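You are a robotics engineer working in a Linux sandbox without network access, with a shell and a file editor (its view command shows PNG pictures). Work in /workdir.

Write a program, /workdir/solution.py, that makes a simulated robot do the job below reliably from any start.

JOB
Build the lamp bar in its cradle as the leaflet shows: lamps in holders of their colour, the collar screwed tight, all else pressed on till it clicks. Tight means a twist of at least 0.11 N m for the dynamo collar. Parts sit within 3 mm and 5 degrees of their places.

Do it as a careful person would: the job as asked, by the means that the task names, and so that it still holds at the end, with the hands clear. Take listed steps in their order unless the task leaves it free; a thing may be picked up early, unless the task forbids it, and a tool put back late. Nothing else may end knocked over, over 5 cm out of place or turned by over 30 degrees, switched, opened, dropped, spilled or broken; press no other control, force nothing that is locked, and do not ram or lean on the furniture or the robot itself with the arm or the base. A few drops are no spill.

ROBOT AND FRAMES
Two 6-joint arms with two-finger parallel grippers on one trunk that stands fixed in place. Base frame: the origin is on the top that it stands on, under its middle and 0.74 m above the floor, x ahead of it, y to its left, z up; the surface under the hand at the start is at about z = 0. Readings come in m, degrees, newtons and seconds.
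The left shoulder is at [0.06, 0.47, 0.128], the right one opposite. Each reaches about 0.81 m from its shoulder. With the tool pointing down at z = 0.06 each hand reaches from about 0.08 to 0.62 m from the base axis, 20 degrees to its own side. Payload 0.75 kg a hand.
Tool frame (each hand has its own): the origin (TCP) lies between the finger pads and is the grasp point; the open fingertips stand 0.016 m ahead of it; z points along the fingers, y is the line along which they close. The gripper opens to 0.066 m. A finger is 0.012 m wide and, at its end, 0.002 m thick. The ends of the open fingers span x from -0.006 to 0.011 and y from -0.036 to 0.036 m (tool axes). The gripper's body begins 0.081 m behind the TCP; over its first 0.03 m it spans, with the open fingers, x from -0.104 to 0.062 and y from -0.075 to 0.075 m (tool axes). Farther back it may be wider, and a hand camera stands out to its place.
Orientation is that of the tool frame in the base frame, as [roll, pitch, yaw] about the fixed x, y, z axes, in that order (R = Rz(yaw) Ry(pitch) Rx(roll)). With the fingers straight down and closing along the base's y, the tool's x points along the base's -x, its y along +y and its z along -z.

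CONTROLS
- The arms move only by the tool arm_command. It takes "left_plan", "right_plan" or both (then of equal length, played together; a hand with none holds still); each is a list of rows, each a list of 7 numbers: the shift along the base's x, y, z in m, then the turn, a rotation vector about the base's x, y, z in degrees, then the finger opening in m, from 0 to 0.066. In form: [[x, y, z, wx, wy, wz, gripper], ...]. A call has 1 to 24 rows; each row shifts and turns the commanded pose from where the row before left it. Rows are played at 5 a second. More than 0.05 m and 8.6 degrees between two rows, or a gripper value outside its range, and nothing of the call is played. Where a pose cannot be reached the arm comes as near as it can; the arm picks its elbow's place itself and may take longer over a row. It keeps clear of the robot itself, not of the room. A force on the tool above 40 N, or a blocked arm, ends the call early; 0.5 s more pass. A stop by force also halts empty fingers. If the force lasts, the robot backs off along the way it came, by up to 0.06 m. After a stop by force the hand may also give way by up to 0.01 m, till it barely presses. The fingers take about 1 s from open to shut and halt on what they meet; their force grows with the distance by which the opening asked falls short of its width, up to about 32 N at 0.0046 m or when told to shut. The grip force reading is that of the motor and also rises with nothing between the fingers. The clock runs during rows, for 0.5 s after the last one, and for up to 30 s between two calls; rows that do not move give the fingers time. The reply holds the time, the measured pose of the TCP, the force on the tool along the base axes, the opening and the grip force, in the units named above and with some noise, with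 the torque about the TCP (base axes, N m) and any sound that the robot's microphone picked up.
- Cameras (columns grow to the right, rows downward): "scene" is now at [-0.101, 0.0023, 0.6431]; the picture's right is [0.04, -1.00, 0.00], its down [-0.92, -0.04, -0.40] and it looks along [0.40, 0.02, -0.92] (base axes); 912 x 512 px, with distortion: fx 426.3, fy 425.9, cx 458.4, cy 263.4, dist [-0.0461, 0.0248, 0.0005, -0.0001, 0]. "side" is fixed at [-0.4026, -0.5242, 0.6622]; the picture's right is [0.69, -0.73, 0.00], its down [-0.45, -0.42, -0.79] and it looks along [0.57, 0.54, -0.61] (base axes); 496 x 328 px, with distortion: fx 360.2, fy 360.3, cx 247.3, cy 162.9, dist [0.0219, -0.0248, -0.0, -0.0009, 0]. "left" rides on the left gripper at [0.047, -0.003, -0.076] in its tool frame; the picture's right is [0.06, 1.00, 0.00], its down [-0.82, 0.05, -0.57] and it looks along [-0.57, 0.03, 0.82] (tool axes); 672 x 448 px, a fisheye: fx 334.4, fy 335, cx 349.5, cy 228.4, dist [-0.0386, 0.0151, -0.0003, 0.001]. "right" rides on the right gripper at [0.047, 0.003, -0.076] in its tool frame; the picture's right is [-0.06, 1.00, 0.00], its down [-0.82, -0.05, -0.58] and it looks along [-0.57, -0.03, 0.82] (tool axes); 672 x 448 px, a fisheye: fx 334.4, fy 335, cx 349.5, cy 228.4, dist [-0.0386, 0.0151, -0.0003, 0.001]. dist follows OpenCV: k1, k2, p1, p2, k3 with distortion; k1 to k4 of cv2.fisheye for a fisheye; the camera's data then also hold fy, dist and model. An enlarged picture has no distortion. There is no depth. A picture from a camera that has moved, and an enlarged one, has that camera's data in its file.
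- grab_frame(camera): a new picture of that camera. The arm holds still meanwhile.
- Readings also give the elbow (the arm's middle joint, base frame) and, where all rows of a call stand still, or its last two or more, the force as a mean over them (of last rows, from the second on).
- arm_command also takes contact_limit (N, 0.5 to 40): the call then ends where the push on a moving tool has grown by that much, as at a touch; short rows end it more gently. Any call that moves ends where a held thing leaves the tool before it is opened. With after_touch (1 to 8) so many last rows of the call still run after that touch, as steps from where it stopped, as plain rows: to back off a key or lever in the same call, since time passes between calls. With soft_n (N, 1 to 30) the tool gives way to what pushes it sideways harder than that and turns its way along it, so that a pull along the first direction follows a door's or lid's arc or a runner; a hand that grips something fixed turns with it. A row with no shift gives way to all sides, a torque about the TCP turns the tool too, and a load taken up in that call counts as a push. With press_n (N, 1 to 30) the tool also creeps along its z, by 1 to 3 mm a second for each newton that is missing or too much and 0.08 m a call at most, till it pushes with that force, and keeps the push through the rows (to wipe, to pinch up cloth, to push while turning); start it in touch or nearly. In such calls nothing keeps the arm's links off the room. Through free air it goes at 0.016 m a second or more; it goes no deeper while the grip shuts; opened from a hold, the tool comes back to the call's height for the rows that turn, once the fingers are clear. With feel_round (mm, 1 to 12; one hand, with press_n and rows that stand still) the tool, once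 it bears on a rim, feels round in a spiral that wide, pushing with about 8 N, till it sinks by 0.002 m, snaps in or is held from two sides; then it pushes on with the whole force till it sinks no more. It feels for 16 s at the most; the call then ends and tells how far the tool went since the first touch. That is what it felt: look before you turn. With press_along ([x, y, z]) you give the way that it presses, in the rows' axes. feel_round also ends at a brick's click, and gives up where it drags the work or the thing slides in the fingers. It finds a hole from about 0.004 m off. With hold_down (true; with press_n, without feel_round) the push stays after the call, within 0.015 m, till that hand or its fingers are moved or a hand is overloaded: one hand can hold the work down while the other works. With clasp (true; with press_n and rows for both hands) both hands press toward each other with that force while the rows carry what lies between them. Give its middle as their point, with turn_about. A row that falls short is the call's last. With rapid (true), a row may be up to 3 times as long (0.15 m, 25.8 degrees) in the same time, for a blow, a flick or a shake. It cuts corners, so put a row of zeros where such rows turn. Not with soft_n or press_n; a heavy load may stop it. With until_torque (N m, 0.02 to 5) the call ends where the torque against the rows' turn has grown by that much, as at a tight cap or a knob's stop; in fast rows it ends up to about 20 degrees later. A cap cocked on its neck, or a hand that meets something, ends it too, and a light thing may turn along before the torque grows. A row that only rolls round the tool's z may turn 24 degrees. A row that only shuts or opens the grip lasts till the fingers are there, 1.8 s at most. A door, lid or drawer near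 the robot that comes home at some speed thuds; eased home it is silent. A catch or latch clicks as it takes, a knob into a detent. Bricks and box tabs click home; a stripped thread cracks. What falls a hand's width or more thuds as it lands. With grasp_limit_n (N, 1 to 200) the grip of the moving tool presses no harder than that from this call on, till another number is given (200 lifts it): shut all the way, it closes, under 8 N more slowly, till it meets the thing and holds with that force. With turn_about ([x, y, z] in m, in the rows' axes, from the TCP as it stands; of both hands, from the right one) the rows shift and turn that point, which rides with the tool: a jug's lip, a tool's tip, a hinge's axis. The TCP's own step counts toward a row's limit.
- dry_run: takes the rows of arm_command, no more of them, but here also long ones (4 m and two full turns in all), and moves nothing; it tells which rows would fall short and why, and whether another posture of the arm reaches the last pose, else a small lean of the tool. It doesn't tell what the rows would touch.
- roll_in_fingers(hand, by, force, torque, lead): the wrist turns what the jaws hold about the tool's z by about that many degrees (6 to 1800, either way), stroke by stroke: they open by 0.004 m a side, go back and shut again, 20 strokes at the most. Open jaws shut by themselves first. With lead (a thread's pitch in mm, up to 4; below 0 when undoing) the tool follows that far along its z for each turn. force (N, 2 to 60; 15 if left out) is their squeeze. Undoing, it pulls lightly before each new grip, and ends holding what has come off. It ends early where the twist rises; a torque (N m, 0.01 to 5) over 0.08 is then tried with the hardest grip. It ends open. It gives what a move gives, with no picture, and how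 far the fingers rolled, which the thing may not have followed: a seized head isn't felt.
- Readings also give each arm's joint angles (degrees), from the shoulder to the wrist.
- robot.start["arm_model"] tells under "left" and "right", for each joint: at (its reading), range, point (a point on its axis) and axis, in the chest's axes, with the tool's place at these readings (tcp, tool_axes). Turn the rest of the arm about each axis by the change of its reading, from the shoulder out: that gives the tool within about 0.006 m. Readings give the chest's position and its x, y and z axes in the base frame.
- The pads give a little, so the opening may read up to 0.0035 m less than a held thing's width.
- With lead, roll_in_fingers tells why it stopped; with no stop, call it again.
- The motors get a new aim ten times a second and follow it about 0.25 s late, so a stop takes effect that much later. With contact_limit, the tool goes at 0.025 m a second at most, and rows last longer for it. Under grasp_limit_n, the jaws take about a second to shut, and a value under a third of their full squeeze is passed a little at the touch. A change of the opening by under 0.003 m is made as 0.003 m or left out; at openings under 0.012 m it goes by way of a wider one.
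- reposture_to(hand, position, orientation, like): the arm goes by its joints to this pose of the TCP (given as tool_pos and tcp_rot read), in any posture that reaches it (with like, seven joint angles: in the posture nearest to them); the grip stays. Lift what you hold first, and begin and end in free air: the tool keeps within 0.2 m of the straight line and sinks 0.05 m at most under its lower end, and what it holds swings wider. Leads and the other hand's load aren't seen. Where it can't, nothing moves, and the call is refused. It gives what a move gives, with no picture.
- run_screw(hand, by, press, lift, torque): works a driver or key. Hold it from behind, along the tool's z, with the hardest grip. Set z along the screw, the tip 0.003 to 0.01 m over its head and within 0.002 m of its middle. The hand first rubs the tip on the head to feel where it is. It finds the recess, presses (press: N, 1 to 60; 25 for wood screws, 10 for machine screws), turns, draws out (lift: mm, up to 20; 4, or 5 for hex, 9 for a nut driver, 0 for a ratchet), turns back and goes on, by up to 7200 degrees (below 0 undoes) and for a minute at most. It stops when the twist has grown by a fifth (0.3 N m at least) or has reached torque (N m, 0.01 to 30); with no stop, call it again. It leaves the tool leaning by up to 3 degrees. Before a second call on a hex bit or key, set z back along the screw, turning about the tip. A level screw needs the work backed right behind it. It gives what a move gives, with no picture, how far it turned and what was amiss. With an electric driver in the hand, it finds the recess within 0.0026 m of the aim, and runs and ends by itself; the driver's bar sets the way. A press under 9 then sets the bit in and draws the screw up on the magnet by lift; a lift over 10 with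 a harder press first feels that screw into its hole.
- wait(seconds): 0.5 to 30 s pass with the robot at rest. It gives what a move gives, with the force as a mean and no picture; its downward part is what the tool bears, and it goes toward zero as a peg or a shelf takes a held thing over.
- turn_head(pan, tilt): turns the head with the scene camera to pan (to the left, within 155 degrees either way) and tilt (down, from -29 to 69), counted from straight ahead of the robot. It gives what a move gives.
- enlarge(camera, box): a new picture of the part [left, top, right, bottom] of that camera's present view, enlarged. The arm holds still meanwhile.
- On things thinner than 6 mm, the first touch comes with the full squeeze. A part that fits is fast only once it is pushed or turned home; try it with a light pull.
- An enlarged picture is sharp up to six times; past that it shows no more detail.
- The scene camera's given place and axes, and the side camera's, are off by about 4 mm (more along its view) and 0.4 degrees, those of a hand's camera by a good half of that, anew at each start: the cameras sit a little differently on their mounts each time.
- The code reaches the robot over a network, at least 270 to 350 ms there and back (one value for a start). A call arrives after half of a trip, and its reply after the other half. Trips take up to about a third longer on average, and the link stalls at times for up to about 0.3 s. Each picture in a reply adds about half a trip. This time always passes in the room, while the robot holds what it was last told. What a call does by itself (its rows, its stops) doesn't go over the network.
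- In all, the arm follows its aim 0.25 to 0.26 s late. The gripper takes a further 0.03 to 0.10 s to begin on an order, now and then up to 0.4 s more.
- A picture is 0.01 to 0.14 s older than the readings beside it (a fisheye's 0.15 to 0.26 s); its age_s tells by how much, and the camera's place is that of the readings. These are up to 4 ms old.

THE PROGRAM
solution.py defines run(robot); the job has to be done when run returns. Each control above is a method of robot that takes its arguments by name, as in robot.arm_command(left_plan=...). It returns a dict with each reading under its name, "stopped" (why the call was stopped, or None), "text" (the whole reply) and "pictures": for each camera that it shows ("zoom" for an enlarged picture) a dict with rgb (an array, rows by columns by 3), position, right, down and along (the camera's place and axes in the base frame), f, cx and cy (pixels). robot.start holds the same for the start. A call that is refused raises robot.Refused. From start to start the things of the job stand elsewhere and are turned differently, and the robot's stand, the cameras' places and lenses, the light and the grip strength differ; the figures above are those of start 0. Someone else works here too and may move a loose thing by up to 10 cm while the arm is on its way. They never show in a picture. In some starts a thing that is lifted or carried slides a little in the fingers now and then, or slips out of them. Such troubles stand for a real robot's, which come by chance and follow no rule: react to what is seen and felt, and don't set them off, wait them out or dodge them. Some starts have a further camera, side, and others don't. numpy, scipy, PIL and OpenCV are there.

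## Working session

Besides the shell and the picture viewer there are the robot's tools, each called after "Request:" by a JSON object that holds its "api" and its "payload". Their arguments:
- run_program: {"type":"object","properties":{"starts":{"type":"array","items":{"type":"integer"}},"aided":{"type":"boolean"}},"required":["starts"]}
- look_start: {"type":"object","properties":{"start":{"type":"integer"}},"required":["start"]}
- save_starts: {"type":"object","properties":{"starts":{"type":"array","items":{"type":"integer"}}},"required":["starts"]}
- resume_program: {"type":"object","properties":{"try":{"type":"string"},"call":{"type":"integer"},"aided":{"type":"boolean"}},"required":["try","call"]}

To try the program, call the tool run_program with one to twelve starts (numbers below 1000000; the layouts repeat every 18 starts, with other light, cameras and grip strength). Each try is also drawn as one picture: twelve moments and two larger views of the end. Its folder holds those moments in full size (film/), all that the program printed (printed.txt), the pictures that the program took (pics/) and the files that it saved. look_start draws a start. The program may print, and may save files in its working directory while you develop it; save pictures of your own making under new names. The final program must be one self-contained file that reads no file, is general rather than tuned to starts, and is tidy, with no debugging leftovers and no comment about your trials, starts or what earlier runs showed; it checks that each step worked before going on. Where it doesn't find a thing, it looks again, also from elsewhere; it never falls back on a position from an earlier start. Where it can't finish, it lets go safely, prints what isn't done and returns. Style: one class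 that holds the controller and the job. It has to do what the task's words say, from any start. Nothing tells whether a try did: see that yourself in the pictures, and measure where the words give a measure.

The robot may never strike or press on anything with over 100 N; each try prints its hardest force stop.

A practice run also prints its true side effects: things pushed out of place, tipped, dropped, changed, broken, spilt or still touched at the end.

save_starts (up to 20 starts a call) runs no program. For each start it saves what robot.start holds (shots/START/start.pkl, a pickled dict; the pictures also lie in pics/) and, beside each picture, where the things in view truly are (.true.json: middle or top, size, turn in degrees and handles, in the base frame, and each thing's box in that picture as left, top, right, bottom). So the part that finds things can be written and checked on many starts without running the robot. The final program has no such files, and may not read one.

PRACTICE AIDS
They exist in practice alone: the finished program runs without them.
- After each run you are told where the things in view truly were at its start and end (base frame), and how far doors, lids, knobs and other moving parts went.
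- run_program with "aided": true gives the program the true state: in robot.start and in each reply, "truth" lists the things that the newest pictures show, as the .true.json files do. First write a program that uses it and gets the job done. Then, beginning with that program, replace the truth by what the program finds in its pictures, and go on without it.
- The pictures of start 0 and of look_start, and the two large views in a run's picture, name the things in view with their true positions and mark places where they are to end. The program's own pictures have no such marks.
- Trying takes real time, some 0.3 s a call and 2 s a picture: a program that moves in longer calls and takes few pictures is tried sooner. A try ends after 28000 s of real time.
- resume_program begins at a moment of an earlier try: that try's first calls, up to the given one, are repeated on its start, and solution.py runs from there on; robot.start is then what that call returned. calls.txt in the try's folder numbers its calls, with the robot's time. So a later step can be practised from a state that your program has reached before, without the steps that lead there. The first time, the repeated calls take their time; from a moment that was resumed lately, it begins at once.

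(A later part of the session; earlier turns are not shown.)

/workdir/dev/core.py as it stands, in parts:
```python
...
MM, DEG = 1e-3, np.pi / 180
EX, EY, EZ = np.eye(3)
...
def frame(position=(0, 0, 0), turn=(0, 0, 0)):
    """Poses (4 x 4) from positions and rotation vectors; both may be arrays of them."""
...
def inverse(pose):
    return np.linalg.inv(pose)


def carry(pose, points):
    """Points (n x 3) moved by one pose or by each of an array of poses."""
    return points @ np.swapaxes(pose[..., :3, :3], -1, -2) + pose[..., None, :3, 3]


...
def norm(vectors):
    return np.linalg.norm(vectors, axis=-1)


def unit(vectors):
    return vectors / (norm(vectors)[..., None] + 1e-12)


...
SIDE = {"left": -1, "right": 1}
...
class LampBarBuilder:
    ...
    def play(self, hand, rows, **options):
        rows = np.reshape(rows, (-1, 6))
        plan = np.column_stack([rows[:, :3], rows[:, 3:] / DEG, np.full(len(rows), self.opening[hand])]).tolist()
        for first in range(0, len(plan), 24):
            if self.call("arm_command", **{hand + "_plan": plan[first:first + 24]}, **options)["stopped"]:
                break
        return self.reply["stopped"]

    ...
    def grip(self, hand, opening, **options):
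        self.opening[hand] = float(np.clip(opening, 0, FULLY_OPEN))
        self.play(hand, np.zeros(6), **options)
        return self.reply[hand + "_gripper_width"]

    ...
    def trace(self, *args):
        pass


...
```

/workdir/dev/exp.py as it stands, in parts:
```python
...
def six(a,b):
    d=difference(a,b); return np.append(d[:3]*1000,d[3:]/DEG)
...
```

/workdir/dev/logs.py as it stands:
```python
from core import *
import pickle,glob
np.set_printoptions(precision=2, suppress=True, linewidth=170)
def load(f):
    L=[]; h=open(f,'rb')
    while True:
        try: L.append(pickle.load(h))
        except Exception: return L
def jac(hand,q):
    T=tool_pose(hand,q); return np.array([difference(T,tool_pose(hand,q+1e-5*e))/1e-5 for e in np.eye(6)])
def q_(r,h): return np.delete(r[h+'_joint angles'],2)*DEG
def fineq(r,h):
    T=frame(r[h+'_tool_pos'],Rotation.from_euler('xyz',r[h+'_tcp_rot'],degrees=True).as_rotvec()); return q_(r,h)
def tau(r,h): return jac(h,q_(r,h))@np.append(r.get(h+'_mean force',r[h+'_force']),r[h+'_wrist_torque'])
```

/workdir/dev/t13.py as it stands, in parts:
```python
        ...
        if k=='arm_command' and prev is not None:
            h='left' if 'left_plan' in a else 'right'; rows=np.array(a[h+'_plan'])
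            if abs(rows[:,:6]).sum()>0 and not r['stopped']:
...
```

View /workdir/runs/031_start1/t1.png

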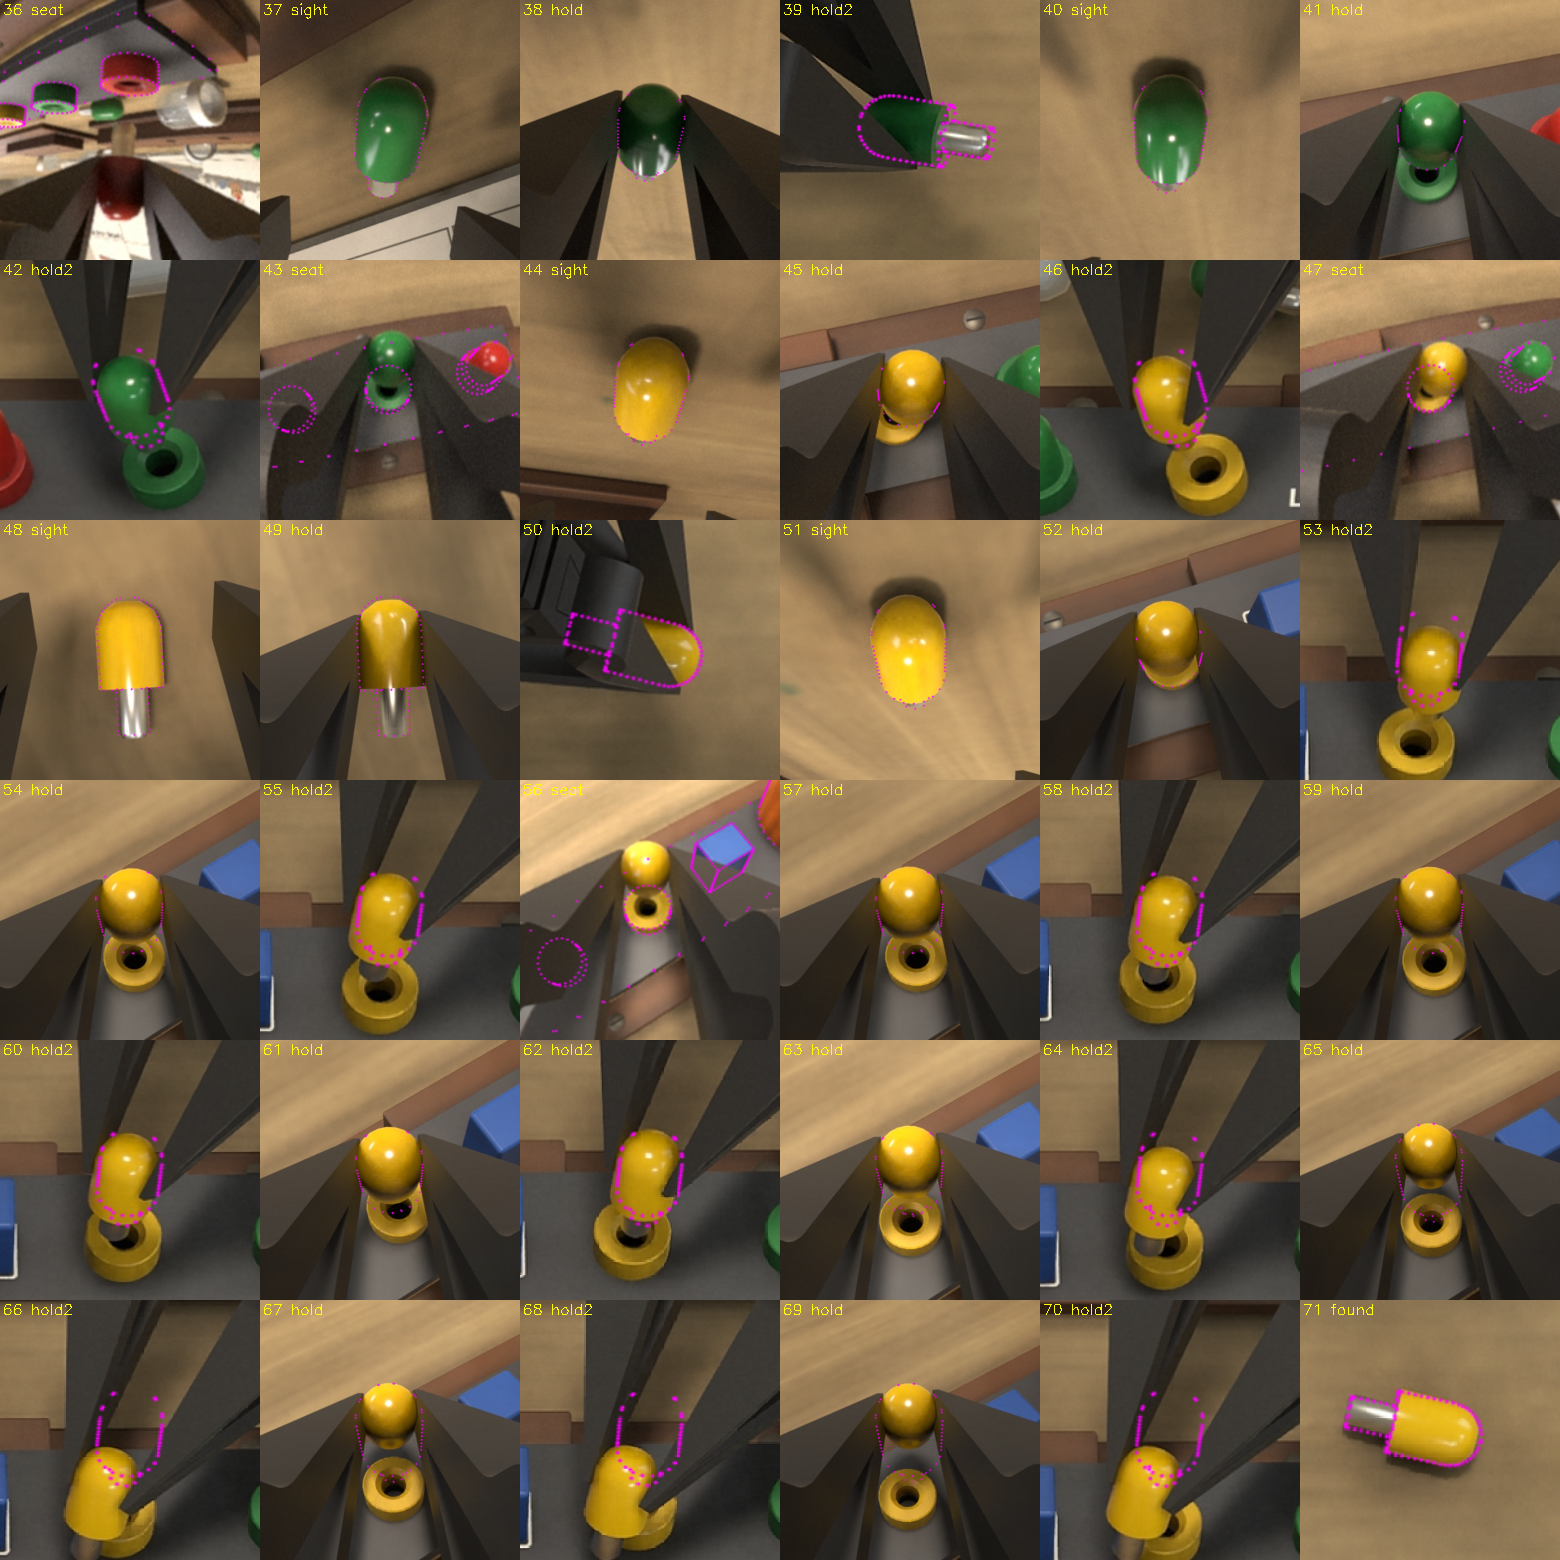

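View /workdir/runs/031_start1/t3.png

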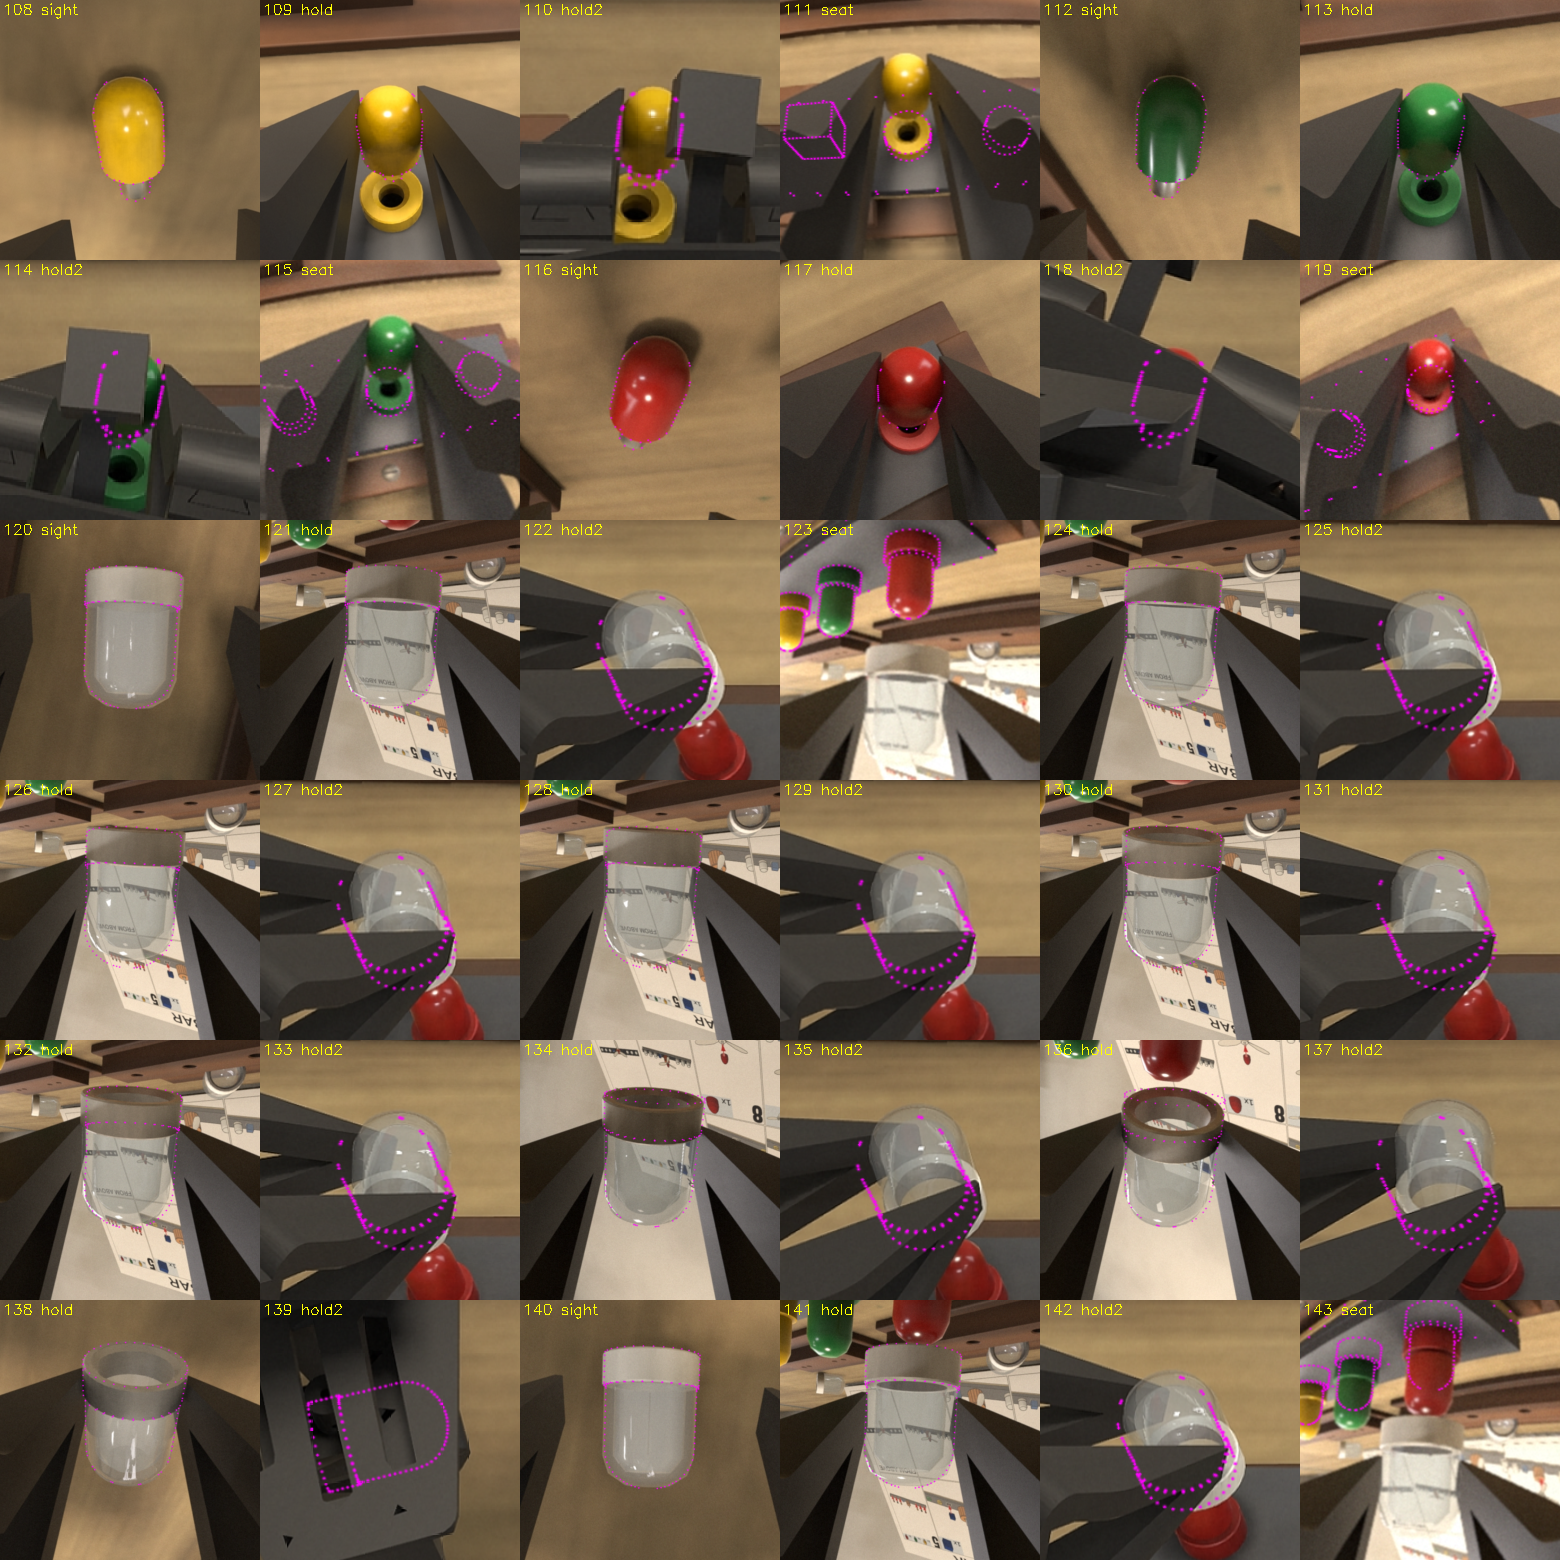

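```bash
cd /workdir/dev; cat > an.py <<'E'
from exp import *
from logs import load
import glob
NAMES={'lens':'lamp lens','collar':'dynamo collar','blinker':'blinker block'}
MID={'dynamo':26.75,'collar':21.5,'blinker':8.3,'lens':17,'propeller':8}
def centre(kind,pose): return (pose@[0,0,MID.get(kind,5)*MM,1])[:3]
class Run:
    def __init__(s,d):
        s.d='/workdir/runs/'+d; s.L={e[0]:e for e in load(s.d+'/log.pkl')}
        ck=sorted(glob.glob(s.d+'/s*.ck')); s.state=pickle.load(open(ck[-1],'rb'))[1]; s.bar=s.state['furniture']['bar']
        s.b=LampBarBuilder.__new__(LampBarBuilder); s.b.__dict__.update(s.state)
        seen=[t['centre'] for e in s.L.values() for t in e[3].get('truth',[]) if t['name']=='dynamo' and t['tilt']<2 and abs(t['centre'][2]-.06)<.0006]
        s.tb=frame(np.mean(seen,0)*[1,1,0]) if seen else s.bar
        s.g=s.bar@inverse(s.tb)
    def truth(s,n,kind,near):
        T=[t for t in s.L[n][3]['truth'] if t['name']==NAMES.get(kind,kind)]
        if not T: return None,None
        P=carry(s.g,np.array([t['centre'] for t in T])); i=norm(P-near).argmin()
        return (P[i],T[i]) if norm(P[i]-near)<0.03 else (None,None)
    def tool(s,n,h): s.b.reply=s.L[n][3]; return s.b.tool(h)
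    def views(s,tag):
        for f in sorted(glob.glob(s.d+f'/v/*_{tag}.pkl')):
            d,_,_,_,fur,a=pickle.load(open(f,'rb')); yield f,SimpleNamespace(**d),fur['n'],a
if __name__=='__main__':
  for d in sys.argv[2:]:
    R=Run(d); print(d,'bar',six(R.tb,R.bar))
    for f,v,n,a in R.views(sys.argv[1]):
        k,pose,prior=a[:3]; p,t=R.truth(n,k,centre(k,pose))
        if p is None or k=='propeller': continue
        A=v.pose[:3,:3]; s=unit(p-v.pose[:3,3]); y=R.tool(n,v.camera)[:3,1] if v.camera in SIDE else EY; A=np.array([s,y,np.cross(s,y)])
        print(f[-13:-4].split('/')[-1],v.camera[0],f'{k:11s}','err(sight,y,x)',(A@(centre(k,pose)-p)*1000).round(1),'prior',(A@(centre(k,prior)-p)*1000).round(1),'tilt %.0f %d'%(np.arccos(pose[2,2])/DEG,t['tilt']),'view %d'%(np.arccos(-s@pose[:3,2])/DEG),np.round(a[3],2))
E
export OMP_NUM_THREADS=1 OPENBLAS_NUM_THREADS=1; python an.py hold 031_start0 031_start4 031_start1 | cut -c1-150
```

```text
031_start0 bar [ 6.56 -1.99  0.    0.    0.   -0.1 ]Traceback (most recent call last):
  File "/workdir/dev/an.py", line 30, in <module>
    A=v.pose[:3,:3]; s=unit(p-v.pose[:3,3]); y=R.tool(n,v.camera)[:3,1] if v.camera in SIDE else EY; A=np.array([s,y,np.cross(s,y)])
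                                               ~~~~~~^^^^^^^^^^^^
  File "/workdir/dev/an.py", line 20, in tool
    def tool(s,n,h): s.b.reply=s.L[n][3]; return s.b.tool(h)
                                                 ~~~~~~~~^^^
  File "/workdir/dev/core.py", line 737, in tool
    joints = self.joints(hand)
  File "/workdir/dev/core.py", line 707, in joints
    return np.delete(self.reply[hand + "_joint angles"], 2) * DEG
                     ~~~~~~~~~~^^^^^^^^^^^^^^^^^^^^^^^^
KeyError: 'right_joint angles'
```

```bash
cd /workdir/dev; python - <<'E'
import re
s=open('an.py').read()
s=s.replace("def tool(s,n,h): s.b.reply=s.L[n][3]; return s.b.tool(h)","""def reply(s,n):
        while 'left_tool_pos' not in s.L[n][3]: n-=1
        return s.L[n][3]
    def tool(s,n,h): s.b.reply=s.reply(n); return s.b.tool(h)""")
open('an.py','w').write(s)
E
export OMP_NUM_THREADS=1 OPENBLAS_NUM_THREADS=1; python an.py hold 031_start0 031_start4 031_start1 | cut -c1-150
```

```text
031_start0 bar [ 6.56 -1.99  0.    0.    0.   -0.1 ]
022_hold r dynamo      err(sight,y,x) [-2.2  1.7  0.5] prior [-2.1  1.3  1.8] tilt 1 7 view 94 1.04
026_hold r collar      err(sight,y,x) [-2.3  1.8 -1.5] prior [-2.2  0.8 -0.3] tilt 0 1 view 27 1.22
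030_hold r blinker     err(sight,y,x) [ 0.4  0.8 -4.4] prior [ 0.3  0.8 -0.2] tilt 1 1 view 86 0.34
032_hold r blinker     err(sight,y,x) [ 0.1  0.9 -7.7] prior [ 0.2  1.1 -3.9] tilt 0 1 view 86 0.27
034_hold r blinker     err(sight,y,x) [-0.6  0.9 -1.7] prior [-1.   0.4 -8.7] tilt 0 23 view 63 1.23
039_hold r blinker     err(sight,y,x) [ 0.7 -0.1  0.1] prior [ 0.7 -0.9  0. ] tilt 1 1 view 24 1.45
043_hold r red lamp    err(sight,y,x) [ 2.3  1.3 -0.6] prior [2.3 0.6 0.6] tilt 0 1 view 70 1.52
046_hold r red lamp    err(sight,y,x) [ 2.3  2.3 -0.9] prior [ 2.3  1.9 -1. ] tilt 0 1 view 71 1.53
049_hold l green lamp  err(sight,y,x) [ 1.6 -0.4 -1.4] prior [ 1.6 -0.6 -1.4] tilt 90 90 view 31 1.55
052_hold l green lamp  err(sight,y,x) [-4.7 -0.7 -1.5] prior [-4.7 -0.5 -2.3] tilt 0 1 view 16 0.97
056_hold l yellow lamp err(sight,y,x) [ 1.1 -0.1 -2.2] prior [ 1.1 -0.  -2.1] tilt 90 90 view 73 1.26
059_hold l yellow lamp err(sight,y,x) [-2.  -0.7 -1.7] prior [-2.  -0.7 -0.4] tilt 1 0 view 16 1.14
064_hold l yellow lamp err(sight,y,x) [-3.  -0.4 -1. ] prior [-3.1 -0.8 -0.3] tilt 1 12 view 86 1.25
067_hold l yellow lamp err(sight,y,x) [-3.2 -0.4 -1.1] prior [-3.2 -0.  -2.7] tilt 0 12 view 86 1.23
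069_hold l yellow lamp err(sight,y,x) [-3.2 -0.7 -0.5] prior [-3.2 -0.6 -0.5] tilt 1 13 view 86 1.22
071_hold l yellow lamp err(sight,y,x) [ 4.1  0.1 -1.7] prior [ 4.1  0.1 -1.4] tilt 0 14 view 86 1.42
073_hold l yellow lamp err(sight,y,x) [ 5.4 -0.2 -1.1] prior [ 5.4 -0.4 -1.4] tilt 0 14 view 86 1.38
075_hold l yellow lamp err(sight,y,x) [ 4.2 -0.  -1.1] prior [ 4.2  0.2 -1.3] tilt 0 14 view 86 1.44
031_start4 bar [1.45 2.63 0.   0.   0.   0.62]
020_hold r dynamo      err(sight,y,x) [-0.9  0.7 -1.5] prior [-0.9  0.1 -0.9] tilt 90 86 view 64 1.26
025_hold r dynamo      err(sight,y,x) [-0.   1.9 -0.8] prior [-0.1  0.7 -1.9] tilt 1 2 view 82 0.65
029_hold r collar      err(sight,y,x) [-2.   1.3 -2. ] prior [-2.   1.2 -1.3] tilt 0 1 view 29 1.3
033_hold r blinker     err(sight,y,x) [ 0.9  0.2 -1. ] prior [ 0.9 -0.6 -1.1] tilt 90 90 view 117 1.69
036_hold r blinker     err(sight,y,x) [-0.2  0.2  1.1] prior [-0.2  0.2  1.1] tilt 1 1 view 85 0.0
040_hold l red lamp    err(sight,y,x) [ 1.4 -0.6 -1.4] prior [ 1.4 -0.4 -1.2] tilt 90 90 view 59 1.49
044_hold r red lamp    err(sight,y,x) [ 2.1  0.8 -1.8] prior [ 2.1  0.5 -1.5] tilt 90 89 view 60 1.52
047_hold r red lamp    err(sight,y,x) [-0.4  0.4 -0.3] prior [-0.5 -0.2  1.4] tilt 0 1 view 77 1.38
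051_hold l green lamp  err(sight,y,x) [-2.  -1.4  1.1] prior [-1.9 -1.5  0.3] tilt 1 1 view 85 1.46
054_hold l green lamp  err(sight,y,x) [-1.1 -1.6 -0.9] prior [-1.1 -1.5 -3. ] tilt 0 8 view 88 0.37
056_hold l green lamp  err(sight,y,x) [-0.2 -1.4 -0.9] prior [-0.2 -1.7 -2. ] tilt 1 21 view 88 1.5
058_hold l green lamp  err(sight,y,x) [ 0.2 -1.6 -1.8] prior [ 0.2 -1.6 -2.4] tilt 0 36 view 89 1.29
060_hold l green lamp  err(sight,y,x) [-0.3 -1.3 -1.2] prior [-0.2 -0.8 -1.4] tilt 0 57 view 89 0.95
062_hold l green lamp  err(sight,y,x) [ 0.9 -1.4 -0.7] prior [ 0.9 -1.6 -4.5] tilt 0 25 view 91 1.26
064_hold l green lamp  err(sight,y,x) [ 0.5 -1.3 -0.5] prior [ 0.5 -1.7 -1. ] tilt 0 24 view 91 1.35
066_hold l green lamp  err(sight,y,x) [ 1.3 -2.3 -0.9] prior [ 1.3 -3.1 -1. ] tilt 0 24 view 91 1.38
068_hold l green lamp  err(sight,y,x) [ 2.6 -0.1 -1. ] prior [2.6 0.4 0. ] tilt 90 115 view 91 1.47
073_hold l green lamp  err(sight,y,x) [ 3.5  0.  -0.4] prior [ 3.5  0.1 -0.5] tilt 1 1 view 12 1.0
077_hold l yellow lamp err(sight,y,x) [1.3 0.7 1.2] prior [1.2 0.9 1.9] tilt 1 2 view 85 1.31
079_hold l yellow lamp err(sight,y,x) [1.1 0.8 1.3] prior [1.1 0.9 0. ] tilt 0 6 view 91 1.48
083_hold l yellow lamp err(sight,y,x) [-3.8  0.3 -0.5] prior [-3.9  0.3 -1.5] tilt 90 100 view 59 1.54
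086_hold l yellow lamp err(sight,y,x) [-1.6  0.6  0.8] prior [-1.6  0.2  0.5] tilt 1 1 view 72 1.32
089_hold l yellow lamp err(sight,y,x) [-1.1  0.   0.2] prior [-1.   0.6 -1.3] tilt 0 1 view 72 1.32
091_hold l yellow lamp err(sight,y,x) [-0.3 -0.   0.1] prior [-0.3 -0.5  0.2] tilt 0 1 view 72 1.35
094_hold l green lamp  err(sight,y,x) [-1.6  0.5 -0.9] prior [-1.6  0.5 -0.1] tilt 1 1 view 16 1.05
104_hold l red lamp    err(sight,y,x) [ 1.3  0.1 -1.4] prior [ 1.3 -0.2 -1.3] tilt 90 90 view 59 1.58
031_start1 bar [4.23 1.85 0.   0.   0.   0.48]
019_hold r dynamo      err(sight,y,x) [-0.8 -0.8 -1.6] prior [-0.9 -0.6  1. ] tilt 0 1 view 12 1.08
023_hold r collar      err(sight,y,x) [-0.5  1.8 -0.8] prior [-0.5  1.2 -0.8] tilt 0 0 view 26 1.38
027_hold r blinker     err(sight,y,x) [ 0.9  0.8 -0.1] prior [0.9 0.2 1.7] tilt 90 89 view 62 1.55
030_hold r blinker     err(sight,y,x) [-2.1  0.2  0.9] prior [-2.1 -0.1  1.6] tilt 0 0 view 85 1.42
034_hold l red lamp    err(sight,y,x) [-0.5  0.8  0.6] prior [-0.5  0.8  0.5] tilt 1 1 view 85 1.46
038_hold l green lamp  err(sight,y,x) [ 1.  -0.2 -1.7] prior [ 0.9 -0.4 -2.2] tilt 90 91 view 30 1.41
041_hold l green lamp  err(sight,y,x) [-2.9  0.5 -1.2] prior [-2.9  0.6  0.2] tilt 0 0 view 16 1.07
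045_hold l yellow lamp err(sight,y,x) [-3.  -0.3 -1.3] prior [-3.  -0.3 -1.3] tilt 0 0 view 11 1.04
049_hold r yellow lamp err(sight,y,x) [0.4 0.9 0. ] prior [0.4 0.4 0.3] tilt 90 90 view 90 1.38
052_hold r yellow lamp err(sight,y,x) [-2.8  1.7  1.7] prior [-2.8  1.6  0.4] tilt 1 2 view 13 1.17
054_hold r yellow lamp err(sight,y,x) [-2.5  0.1  0.5] prior [-2.5  0.1  1.5] tilt 0 12 view 24 1.19
057_hold r yellow lamp err(sight,y,x) [-2.3 -0.   0.9] prior [-2.3  0.3 -0.3] tilt 0 12 view 24 1.19
059_hold r yellow lamp err(sight,y,x) [-2.2 -0.8  1.1] prior [-2.2 -1.3  0.9] tilt 0 12 view 24 1.24
061_hold r yellow lamp err(sight,y,x) [-0.8  0.1  0.7] prior [-0.8  0.1  1.4] tilt 0 11 view 24 1.1
063_hold r yellow lamp err(sight,y,x) [-5.4 -0.3  1.7] prior [-5.4 -0.   0.7] tilt 0 15 view 27 1.21
065_hold r yellow lamp err(sight,y,x) [-15.8   0.1   3.7] prior [-15.8  -0.    3.9] tilt 1 23 view 35 1.32
067_hold r yellow lamp err(sight,y,x) [-15.2  -0.2   3.4] prior [-15.3  -0.    3.8] tilt 0 23 view 35 1.26
069_hold r yellow lamp err(sight,y,x) [-15.8   0.1   3.9] prior [-15.8   0.2   3.8] tilt 1 23 view 35 0.93
073_hold r yellow lamp err(sight,y,x) [-2.2 -0.4  1.6] prior [-2.2 -0.3 -0.3] tilt 1 1 view 12 0.87
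075_hold r yellow lamp err(sight,y,x) [-7.1  0.5  2.8] prior [-7.1  0.4  2. ] tilt 0 15 view 29 1.05
078_hold r yellow lamp err(sight,y,x) [-6.6  0.6  3.1] prior [-6.7  0.4  4. ] tilt 0 16 view 29 1.03
080_hold r yellow lamp err(sight,y,x) [-7.5 -0.4 22. ] prior [-6.7 -0.6 17. ] tilt 1 44 view 36 0.57
082_hold r yellow lamp err(sight,y,x) [-4.4 -0.2  7.1] prior [-4.3 -0.6  2.4] tilt 0 42 view 31 1.18
084_hold r yellow lamp err(sight,y,x) [-2.6 -0.3  7.2] prior [-2.6 -0.3  7.2] tilt 0 43 view 31 0.91
086_hold r yellow lamp err(sight,y,x) [-2.5 -0.3  4.2] prior [-2.8 -0.7  8.4] tilt 0 44 view 31 1.02
088_hold r yellow lamp err(sight,y,x) [-0.6 -0.3  5.6] prior [-0.6  0.1  5.3] tilt 0 47 view 32 1.13
090_hold r yellow lamp err(sight,y,x) [11.  -0.8  5.3] prior [10.9 -0.9  7.6] tilt 0 92 view 27 1.13
092_hold r yellow lamp err(sight,y,x) [12.7  0.8  3.4] prior [12.7  0.8  4.5] tilt 90 2 view 26 1.2
105_hold l yellow lamp err(sight,y,x) [10.5 -0.3  3.3] prior [10.4 -0.4 -0.4] tilt 1 88 view 30 1.13
109_hold r yellow lamp err(sight,y,x) [-1.9 -1.   1.1] prior [-1.9 -0.4  0.1] tilt 1 2 view 32 1.44
113_hold l green lamp  err(sight,y,x) [ 1.8  0.  -0.6] prior [ 1.8  0.  -0.2] tilt 1 1 view 30 1.5
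117_hold l red lamp    err(sight,y,x) [-1.   0.4  1.2] prior [-1.   0.4  0.4] tilt 0 1 view 17 1.0
121_hold l lens        err(sight,y,x) [-2.2  0.2  0.5] prior [-2.2 -0.  -0.8] tilt 1 1 view 88 1.04
124_hold l lens        err(sight,y,x) [-2.3 -0.2  0.2] prior [-2.3 -0.4 -0.4] tilt 0 5 view 88 1.07
126_hold l lens        err(sight,y,x) [-3.2 -0.   1.4] prior [-3.1  0.3 -0.6] tilt 0 13 view 89 0.9
128_hold l lens        err(sight,y,x) [-2.6  0.6  1.3] prior [-2.6  0.7  1.5] tilt 0 13 view 89 0.91
130_hold l lens        err(sight,y,x) [-2.5  0.9  0.2] prior [-2.6  0.4  0.8] tilt 0 21 view 89 0.88
132_hold l lens        err(sight,y,x) [-1.8  1.   0.6] prior [-1.8  0.3  0.9] tilt 0 21 view 89 0.9
134_hold l lens        err(sight,y,x) [-3.6  0.   1.5] prior [-3.6 -0.1  1.1] tilt 1 5 view 106 0.91
136_hold l lens        err(sight,y,x) [-5.1  0.7  0.6] prior [-5.1  0.9 -1.1] tilt 1 18 view 108 0.81
138_hold l lens        err(sight,y,x) [-2.3 -0.5 -0.8] prior [-2.3 -0.1  0.1] tilt 90 93 view 123 1.19
141_hold l lens        err(sight,y,x) [-2.4  0.6  0.7] prior [-2.4 -0.1  0.3] tilt 1 1 view 87 1.06
145_hold l lens        err(sight,y,x) [-4.8 -2.8  1.5] prior [-4.8 -2.7  0.2] tilt 0 0 view 87 0.98
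148_hold l lens        err(sight,y,x) [-5.6 -2.1  1.3] prior [-5.5 -2.  -0.6] tilt 1 5 view 88 0.93
150_hold l lens        err(sight,y,x) [-5.3 -2.5  2.3] prior [-5.3 -2.8  1.3] tilt 0 13 view 88 0.96
153_hold l lens        err(sight,y,x) [-0.6  0.1 -1.1] prior [-0.6  0.2 -0.8] tilt 0 1 view 8 1.24
157_hold r lens        err(sight,y,x) [-5.7 -0.8 -1.6] prior [-5.7 -0.   0.7] tilt 0 1 view 32 1.37
161_hold r lens        err(sight,y,x) [-2.7  1.4  1.5] prior [-2.7  0.6  1.7] tilt 90 90 view 134 1.25
164_hold r lens        err(sight,y,x) [-7.8  1.7  2.8] prior [-7.7  1.4  1.4] tilt 0 0 view 86 0.86
168_hold l lens        err(sight,y,x) [-4.2 -0.1 -0.8] prior [-4.2  0.   0.4] tilt 90 93 view 120 1.2
171_hold r lens        err(sight,y,x) [-2.5  2.4  0.8] prior [-2.4  1.1  1.2] tilt 1 1 view 86 0.95
```

```bash
cd /workdir/dev; cat > ev.py <<'E'
"""ev.py run kind t0 t1: truth of a part (relative to its nearest seat) call by call"""
from an import *
R=Run(sys.argv[1]); kind=sys.argv[2].replace('_',' '); t0,t1=map(float,sys.argv[3:5])
tr=[l for l in open(R.d+'/trace.txt') if l[:2]=='  ' and l.split()[0].isdigit()]
for n,e in R.L.items():
    r=e[3]
    if 'clock' not in r or not t0<=r['clock']<=t1 or e[1]!='arm_command': continue
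    h='left' if 'left_plan' in e[2] else 'right'; T=R.tool(n,h); p,t=R.truth(n,kind,T[:3,3])
    if p is None: continue
    seats=np.array([[0,y,z] for st in STEPS for k,y,z in st if k==kind])*MM; q=np.array(t['centre'])-R.tb[:3,3]-centre(kind,np.eye(4))
    d=(q-seats)[norm(q-seats).argmin()]
    print(n,r['clock'],'part',(d*1000).round(1),'tilt',t['tilt'],'tool',((carry(inverse(R.bar),T[None,:3,3])[0]-seats[norm(q-seats).argmin()])*1000).round(1),'inhand',((inverse(T)@[*p,1])[:3]*1000).round(1),'F',r[h+'_force'],'w',round(r[h+'_gripper_width']*1000,1),e[4].partition('heard')[2][:12],r['stopped'] or '')
E
python ev.py 031_start1 lens 1319 1378; python ev.py 031_start1 lens 1494 1506; python ev.py 031_start1 lens 1561 1582
```

```text
651 1320.0 part [ 71.   16.6 -26. ] tilt 90 tool [72.9 11.3 -1.5] inhand [ 0.9 -1.1  9.2] F [0.6, -0.9, -1.4] w 38.8  
652 1321.4 part [ 72.   16.6 -26. ] tilt 90 tool [73.  11.3 -1.5] inhand [ 0.8 -0.2  9.2] F [0.1, -0.2, 0.8] w 23.6  
653 1322.7 part [72.  17.6  8. ] tilt 90 tool [72.8 11.6 33. ] inhand [1.2 0.1 9.9] F [0.9, -0.5, -3.1] w 23.6  
654 1328.7 part [ 1.   0.6 88. ] tilt 1 tool [ -5.1   6.5 110.9] inhand [ 0.7  0.1 10.3] F [1.4, 0.6, 1.6] w 23.6  
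655 1330.2 part [-0.   0.6 41. ] tilt 1 tool [-6.2  6.8 64. ] inhand [ 0.7  0.  10.6] F [-0.1, -1.3, 1.7] w 23.6  
659 1335.0 part [ 4.  -2.4 31. ] tilt 0 tool [-2.5  3.6 53.7] inhand [ 0.6  0.3 10.5] F [0.1, -0.7, 0.5] w 23.6  
660 1336.1 part [ 2.  -2.4 30. ] tilt 0 tool [-3.8  4.2 52.8] inhand [ 0.6 -0.5 10.6] F [0.4, -4.1, -2.6] w 23.6  
661 1337.4 part [ 2.  -0.4 24. ] tilt 1 tool [-4.5  5.7 47. ] inhand [ 0.6  0.3 10.7] F [0.0, 1.0, 2.3] w 23.6  
662 1338.7 part [ 2.  -0.4 17. ] tilt 1 tool [-4.1  5.8 40.5] inhand [ 1.1 -0.2 10.8] F [0.7, -0.9, 3.3] w 23.6  
663 1340.0 part [ 2.  -1.4 11. ] tilt 1 tool [-4.5  4.6 33.9] inhand [ 0.6  0.3 10.6] F [0.0, -0.7, 2.9] w 23.6  
664 1341.2 part [ 3.  -2.4  8. ] tilt 0 tool [-3.5  4.2 31. ] inhand [ 0.6 -0.1 11.1] F [-3.4, 3.1, 9.4] w 23.6  
665 1342.3 part [ 3.  -2.4  8. ] tilt 3 tool [-2.8  3.7 30.2] inhand [ 0.4 -0.2  9.9] F [-4.0, 2.4, 11.6] w 23.5  
666 1343.4 part [ 4.  -3.4  7. ] tilt 4 tool [-2.5  3.4 29.9] inhand [ 0.5 -0.3 11.1] F [-2.5, 2.3, 13.1] w 23.5  
667 1344.7 part [ 4.  -3.4  7. ] tilt 4 tool [-2.4  3.3 29.7] inhand [ 0.4 -0.3 10.9] F [-3.1, 3.5, 16.1] w 23.5  
668 1345.8 part [ 4.  -3.4  7. ] tilt 4 tool [-2.   3.4 30.2] inhand [ 0.9 -0.7 10.9] F [-1.7, 2.3, 1.7] w 23.4  
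669 1347.3 part [ 4.  -3.4 42. ] tilt 5 tool [-2.8  3.4 65. ] inhand [ 0.4 -0.  11.3] F [-1.0, -0.2, -3.4] w 23.4  
672 1350.5 part [ 6.  -2.4 32. ] tilt 5 tool [-0.4  4.  54. ] inhand [-0.2 -0.1 10.4] F [0.6, -0.1, 1.7] w 23.4  
673 1351.5 part [ 4.  -4.4 30. ] tilt 5 tool [-2.3  2.2 53. ] inhand [ 0.6 -0.2 10.9] F [0.7, 0.2, 2.5] w 23.4  
674 1352.8 part [ 3.  -2.4 24. ] tilt 5 tool [-2.9  3.7 46.9] inhand [ 0.8 -0.1 10.4] F [1.5, 0.3, 2.7] w 23.4  
675 1354.1 part [ 3.  -3.4 17. ] tilt 5 tool [-3.4  3.2 40.2] inhand [ 0.7 -0.1 11.1] F [2.0, -0.3, 2.5] w 23.4  
676 1355.4 part [ 3.  -3.4 10. ] tilt 5 tool [-3.2  2.8 33.2] inhand [ 0.9 -0.  10.8] F [-1.2, -1.2, 3.1] w 23.4  
677 1356.7 part [ 3.  -3.4  7. ] tilt 5 tool [-3.2  2.9 29.9] inhand [ 0.7 -0.1 10.6] F [-4.7, 3.1, 9.6] w 23.5  
678 1358.0 part [ 5.  -4.4  7. ] tilt 9 tool [-1.6  1.7 29. ] inhand [-0.   0.3 10.3] F [-8.9, 10.0, 13.4] w 23.5  
679 1359.4 part [ 5.  -5.4  6. ] tilt 12 tool [-0.7  1.4 28.1] inhand [ 0.2 -0.7 10.3] F [-6.1, 6.7, 11.8] w 23.3  
680 1360.6 part [ 6.  -4.4  6. ] tilt 12 tool [-0.7  1.6 28. ] inhand [-0.1  0.5 10.3] F [-2.3, 5.5, 18.2] w 23.3  
681 1361.7 part [ 6.  -4.4  6. ] tilt 12 tool [-0.6  1.8 28.1] inhand [ 0.   0.2 10.4] F [0.0, 2.0, 1.8] w 23.3  
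682 1363.4 part [ 3.  -2.4 41. ] tilt 13 tool [-3.1  4.3 63.1] inhand [-0.  -0.5 10.4] F [0.1, -0.1, -4.4] w 23.3  
685 1366.8 part [-0.  -0.4 29. ] tilt 13 tool [-6.   5.8 51. ] inhand [-0.  -0.1 10. ] F [1.4, -0.8, 3.6] w 23.3  
686 1368.0 part [ 1.  -0.4 28. ] tilt 13 tool [-5.6  6.1 50. ] inhand [-0.3  0.1 10.5] F [-1.4, 1.2, 1.1] w 23.3  
687 1369.4 part [ 2.  -0.4 22. ] tilt 13 tool [-4.6  5.7 44.6] inhand [ 0.3  0.3 10.7] F [0.3, -2.1, 3.0] w 23.3  
688 1370.7 part [ 1.  -0.4 17. ] tilt 14 tool [-4.8  6.1 39.1] inhand [-0.  -0.5 10.1] F [0.8, -1.3, 3.3] w 23.3  
689 1371.9 part [ 1.  -0.4 11. ] tilt 14 tool [-5.4  5.6 33.8] inhand [ 0.6  0.3 10.5] F [0.4, -2.5, 2.6] w 23.3  
690 1373.2 part [ 2.  -1.4 10. ] tilt 13 tool [-4.4  4.8 32.3] inhand [ 0.2  0.2 10.4] F [-0.4, 0.1, 7.8] w 23.3  
691 1374.3 part [ 2.  -1.4 10. ] tilt 13 tool [-4.5  4.9 32.2] inhand [ 0.1  0.1 10.5] F [-0.6, 0.7, 11.9] w 23.3  
692 1375.5 part [ 2.  -1.4 10. ] tilt 12 tool [-4.2  4.6 32.1] inhand [ 0.2  0.2 10.1] F [-4.4, 2.9, 16.3] w 23.3  
693 1376.7 part [ 2.  -2.4 10. ] tilt 13 tool [-4.1  4.6 32.3] inhand [ 0.  -0.5 10.7] F [-0.6, 1.1, -0.5] w 23.3  
694 1378.0 part [ 3.  -3.4 40. ] tilt 13 tool [-3.1  2.5 62.3] inhand [ 0.4  0.2 10. ] F [-1.5, -0.1, -3.9] w 23.3  
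773 1494.0 part [-0.  -2.4 41. ] tilt 1 tool [-6.3  4.8 66.4] inhand [ 2.4 -0.6 12.5] F [1.7, 1.0, 2.6] w 23.3  
777 1498.4 part [ 3.  -3.4 35. ] tilt 0 tool [-3.9  3.9 60.2] inhand [ 2.3 -0.3 12.8] F [0.0, 1.0, 6.6] w 23.3  
778 1499.8 part [-1.  -0.4 26. ] tilt 1 tool [-7.6  6.4 51.7] inhand [ 2.6 -0.1 12.6] F [0.9, -0.7, 2.9] w 23.3  
779 1501.3 part [-0.  -2.4 19. ] tilt 1 tool [-6.2  4.7 44.2] inhand [ 2.2 -0.7 12.3] F [-2.2, 1.5, 3.8] w 23.3  
780 1502.6 part [-0.  -1.4 10. ] tilt 1 tool [-6.6  5.9 35.5] inhand [ 2.3 -0.5 12.8] F [0.8, -0.1, 3.5] w 23.3  
781 1503.9 part [-0.  -1.4  2. ] tilt 2 tool [-6.4  6.  27.1] inhand [ 2.  -0.7 12.5] F [-0.2, 0.7, 4.7] w 23.3  
782 1505.2 part [ 2.  -1.4  0. ] tilt 4 tool [-4.9  5.  25.4] inhand [ 2.7  0.3 12.4] F [-12.0, 15.6, 19.0] w 23.3 : snap | sto 
821 1561.3 part [ 1.  -4.4 39. ] tilt 13 tool [-0.7  7.8 62.5] inhand [-0.5  1.7 13.8] F [-1.1, 0.7, -4.2] w 23.2  
824 1564.7 part [-1.  -1.4 29. ] tilt 13 tool [-2.3 10.2 51.8] inhand [-0.8  1.3 13. ] F [-0.1, -0.9, 2.6] w 23.2  
825 1565.8 part [ 2.  -2.4 28. ] tilt 13 tool [ 0.3  9.7 51.6] inhand [-0.4  1.8 13.8] F [-3.1, 1.5, 1.0] w 23.2  
826 1566.9 part [-0.  -1.4 27. ] tilt 13 tool [-1.4 10.4 50.4] inhand [-0.4  1.5 13.5] F [3.7, -1.4, -2.1] w 23.2  
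827 1568.2 part [-1.  -1.4 21. ] tilt 14 tool [-2.4 10.2 44.9] inhand [ 0.   1.3 13.6] F [1.0, -0.6, 1.9] w 23.2  
828 1569.5 part [-1.  -1.4 16. ] tilt 14 tool [-3.1  9.9 39.6] inhand [-0.   2.1 13.1] F [-3.1, 1.6, 2.0] w 23.2  
829 1570.8 part [-0.  -2.4 12. ] tilt 14 tool [-1.9  9.6 35.1] inhand [-0.8  2.  13.4] F [-1.6, 1.5, 1.0] w 23.2  
830 1572.0 part [ 1.  -2.4  9. ] tilt 13 tool [-1.   9.3 32.5] inhand [-0.2  1.9 13.4] F [1.4, -1.7, 3.7] w 23.2  
831 1573.1 part [-0.  -3.4  6. ] tilt 13 tool [-1.6  8.6 29.4] inhand [-0.5  1.6 13.7] F [-2.3, 0.4, 3.4] w 23.2  
832 1574.3 part [-0.  -3.4  3. ] tilt 13 tool [-1.   8.7 26.7] inhand [-0.2  0.9 13.9] F [0.3, -0.5, 4.9] w 23.2  
833 1575.4 part [-0.  -3.4  3. ] tilt 13 tool [-1.2  8.7 25.9] inhand [-0.9  1.2 13.5] F [-1.1, 0.1, 7.5] w 23.2  
834 1576.5 part [-0.  -3.4  2. ] tilt 13 tool [-1.1  8.8 25.3] inhand [-0.5  1.1 13.8] F [-2.0, 3.0, 12.7] w 23.2  
835 1577.6 part [ 1.  -3.4  2. ] tilt 13 tool [-1.   8.6 25.3] inhand [-0.4  2.  13.6] F [-5.3, 5.3, 15.6] w 23.2  
836 1578.9 part [ 1.  -3.4  2. ] tilt 12 tool [-0.9  8.6 25.1] inhand [-0.6  1.9 13.5] F [-1.0, 3.3, 20.5] w 23.2  
837 1580.2 part [ 1.  -2.4  1. ] tilt 7 tool [-0.9  9.7 23.6] inhand [-1.2  1.8 13.3] F [0.5, 1.5, 23.7] w 23.4  
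838 1581.3 part [ 1.  -1.4  0. ] tilt 2 tool [-1.  10.  21.6] inhand [-1.7  2.  12.2] F [-3.6, 3.0, 26.6] w 23.3 : snap | sto 
```

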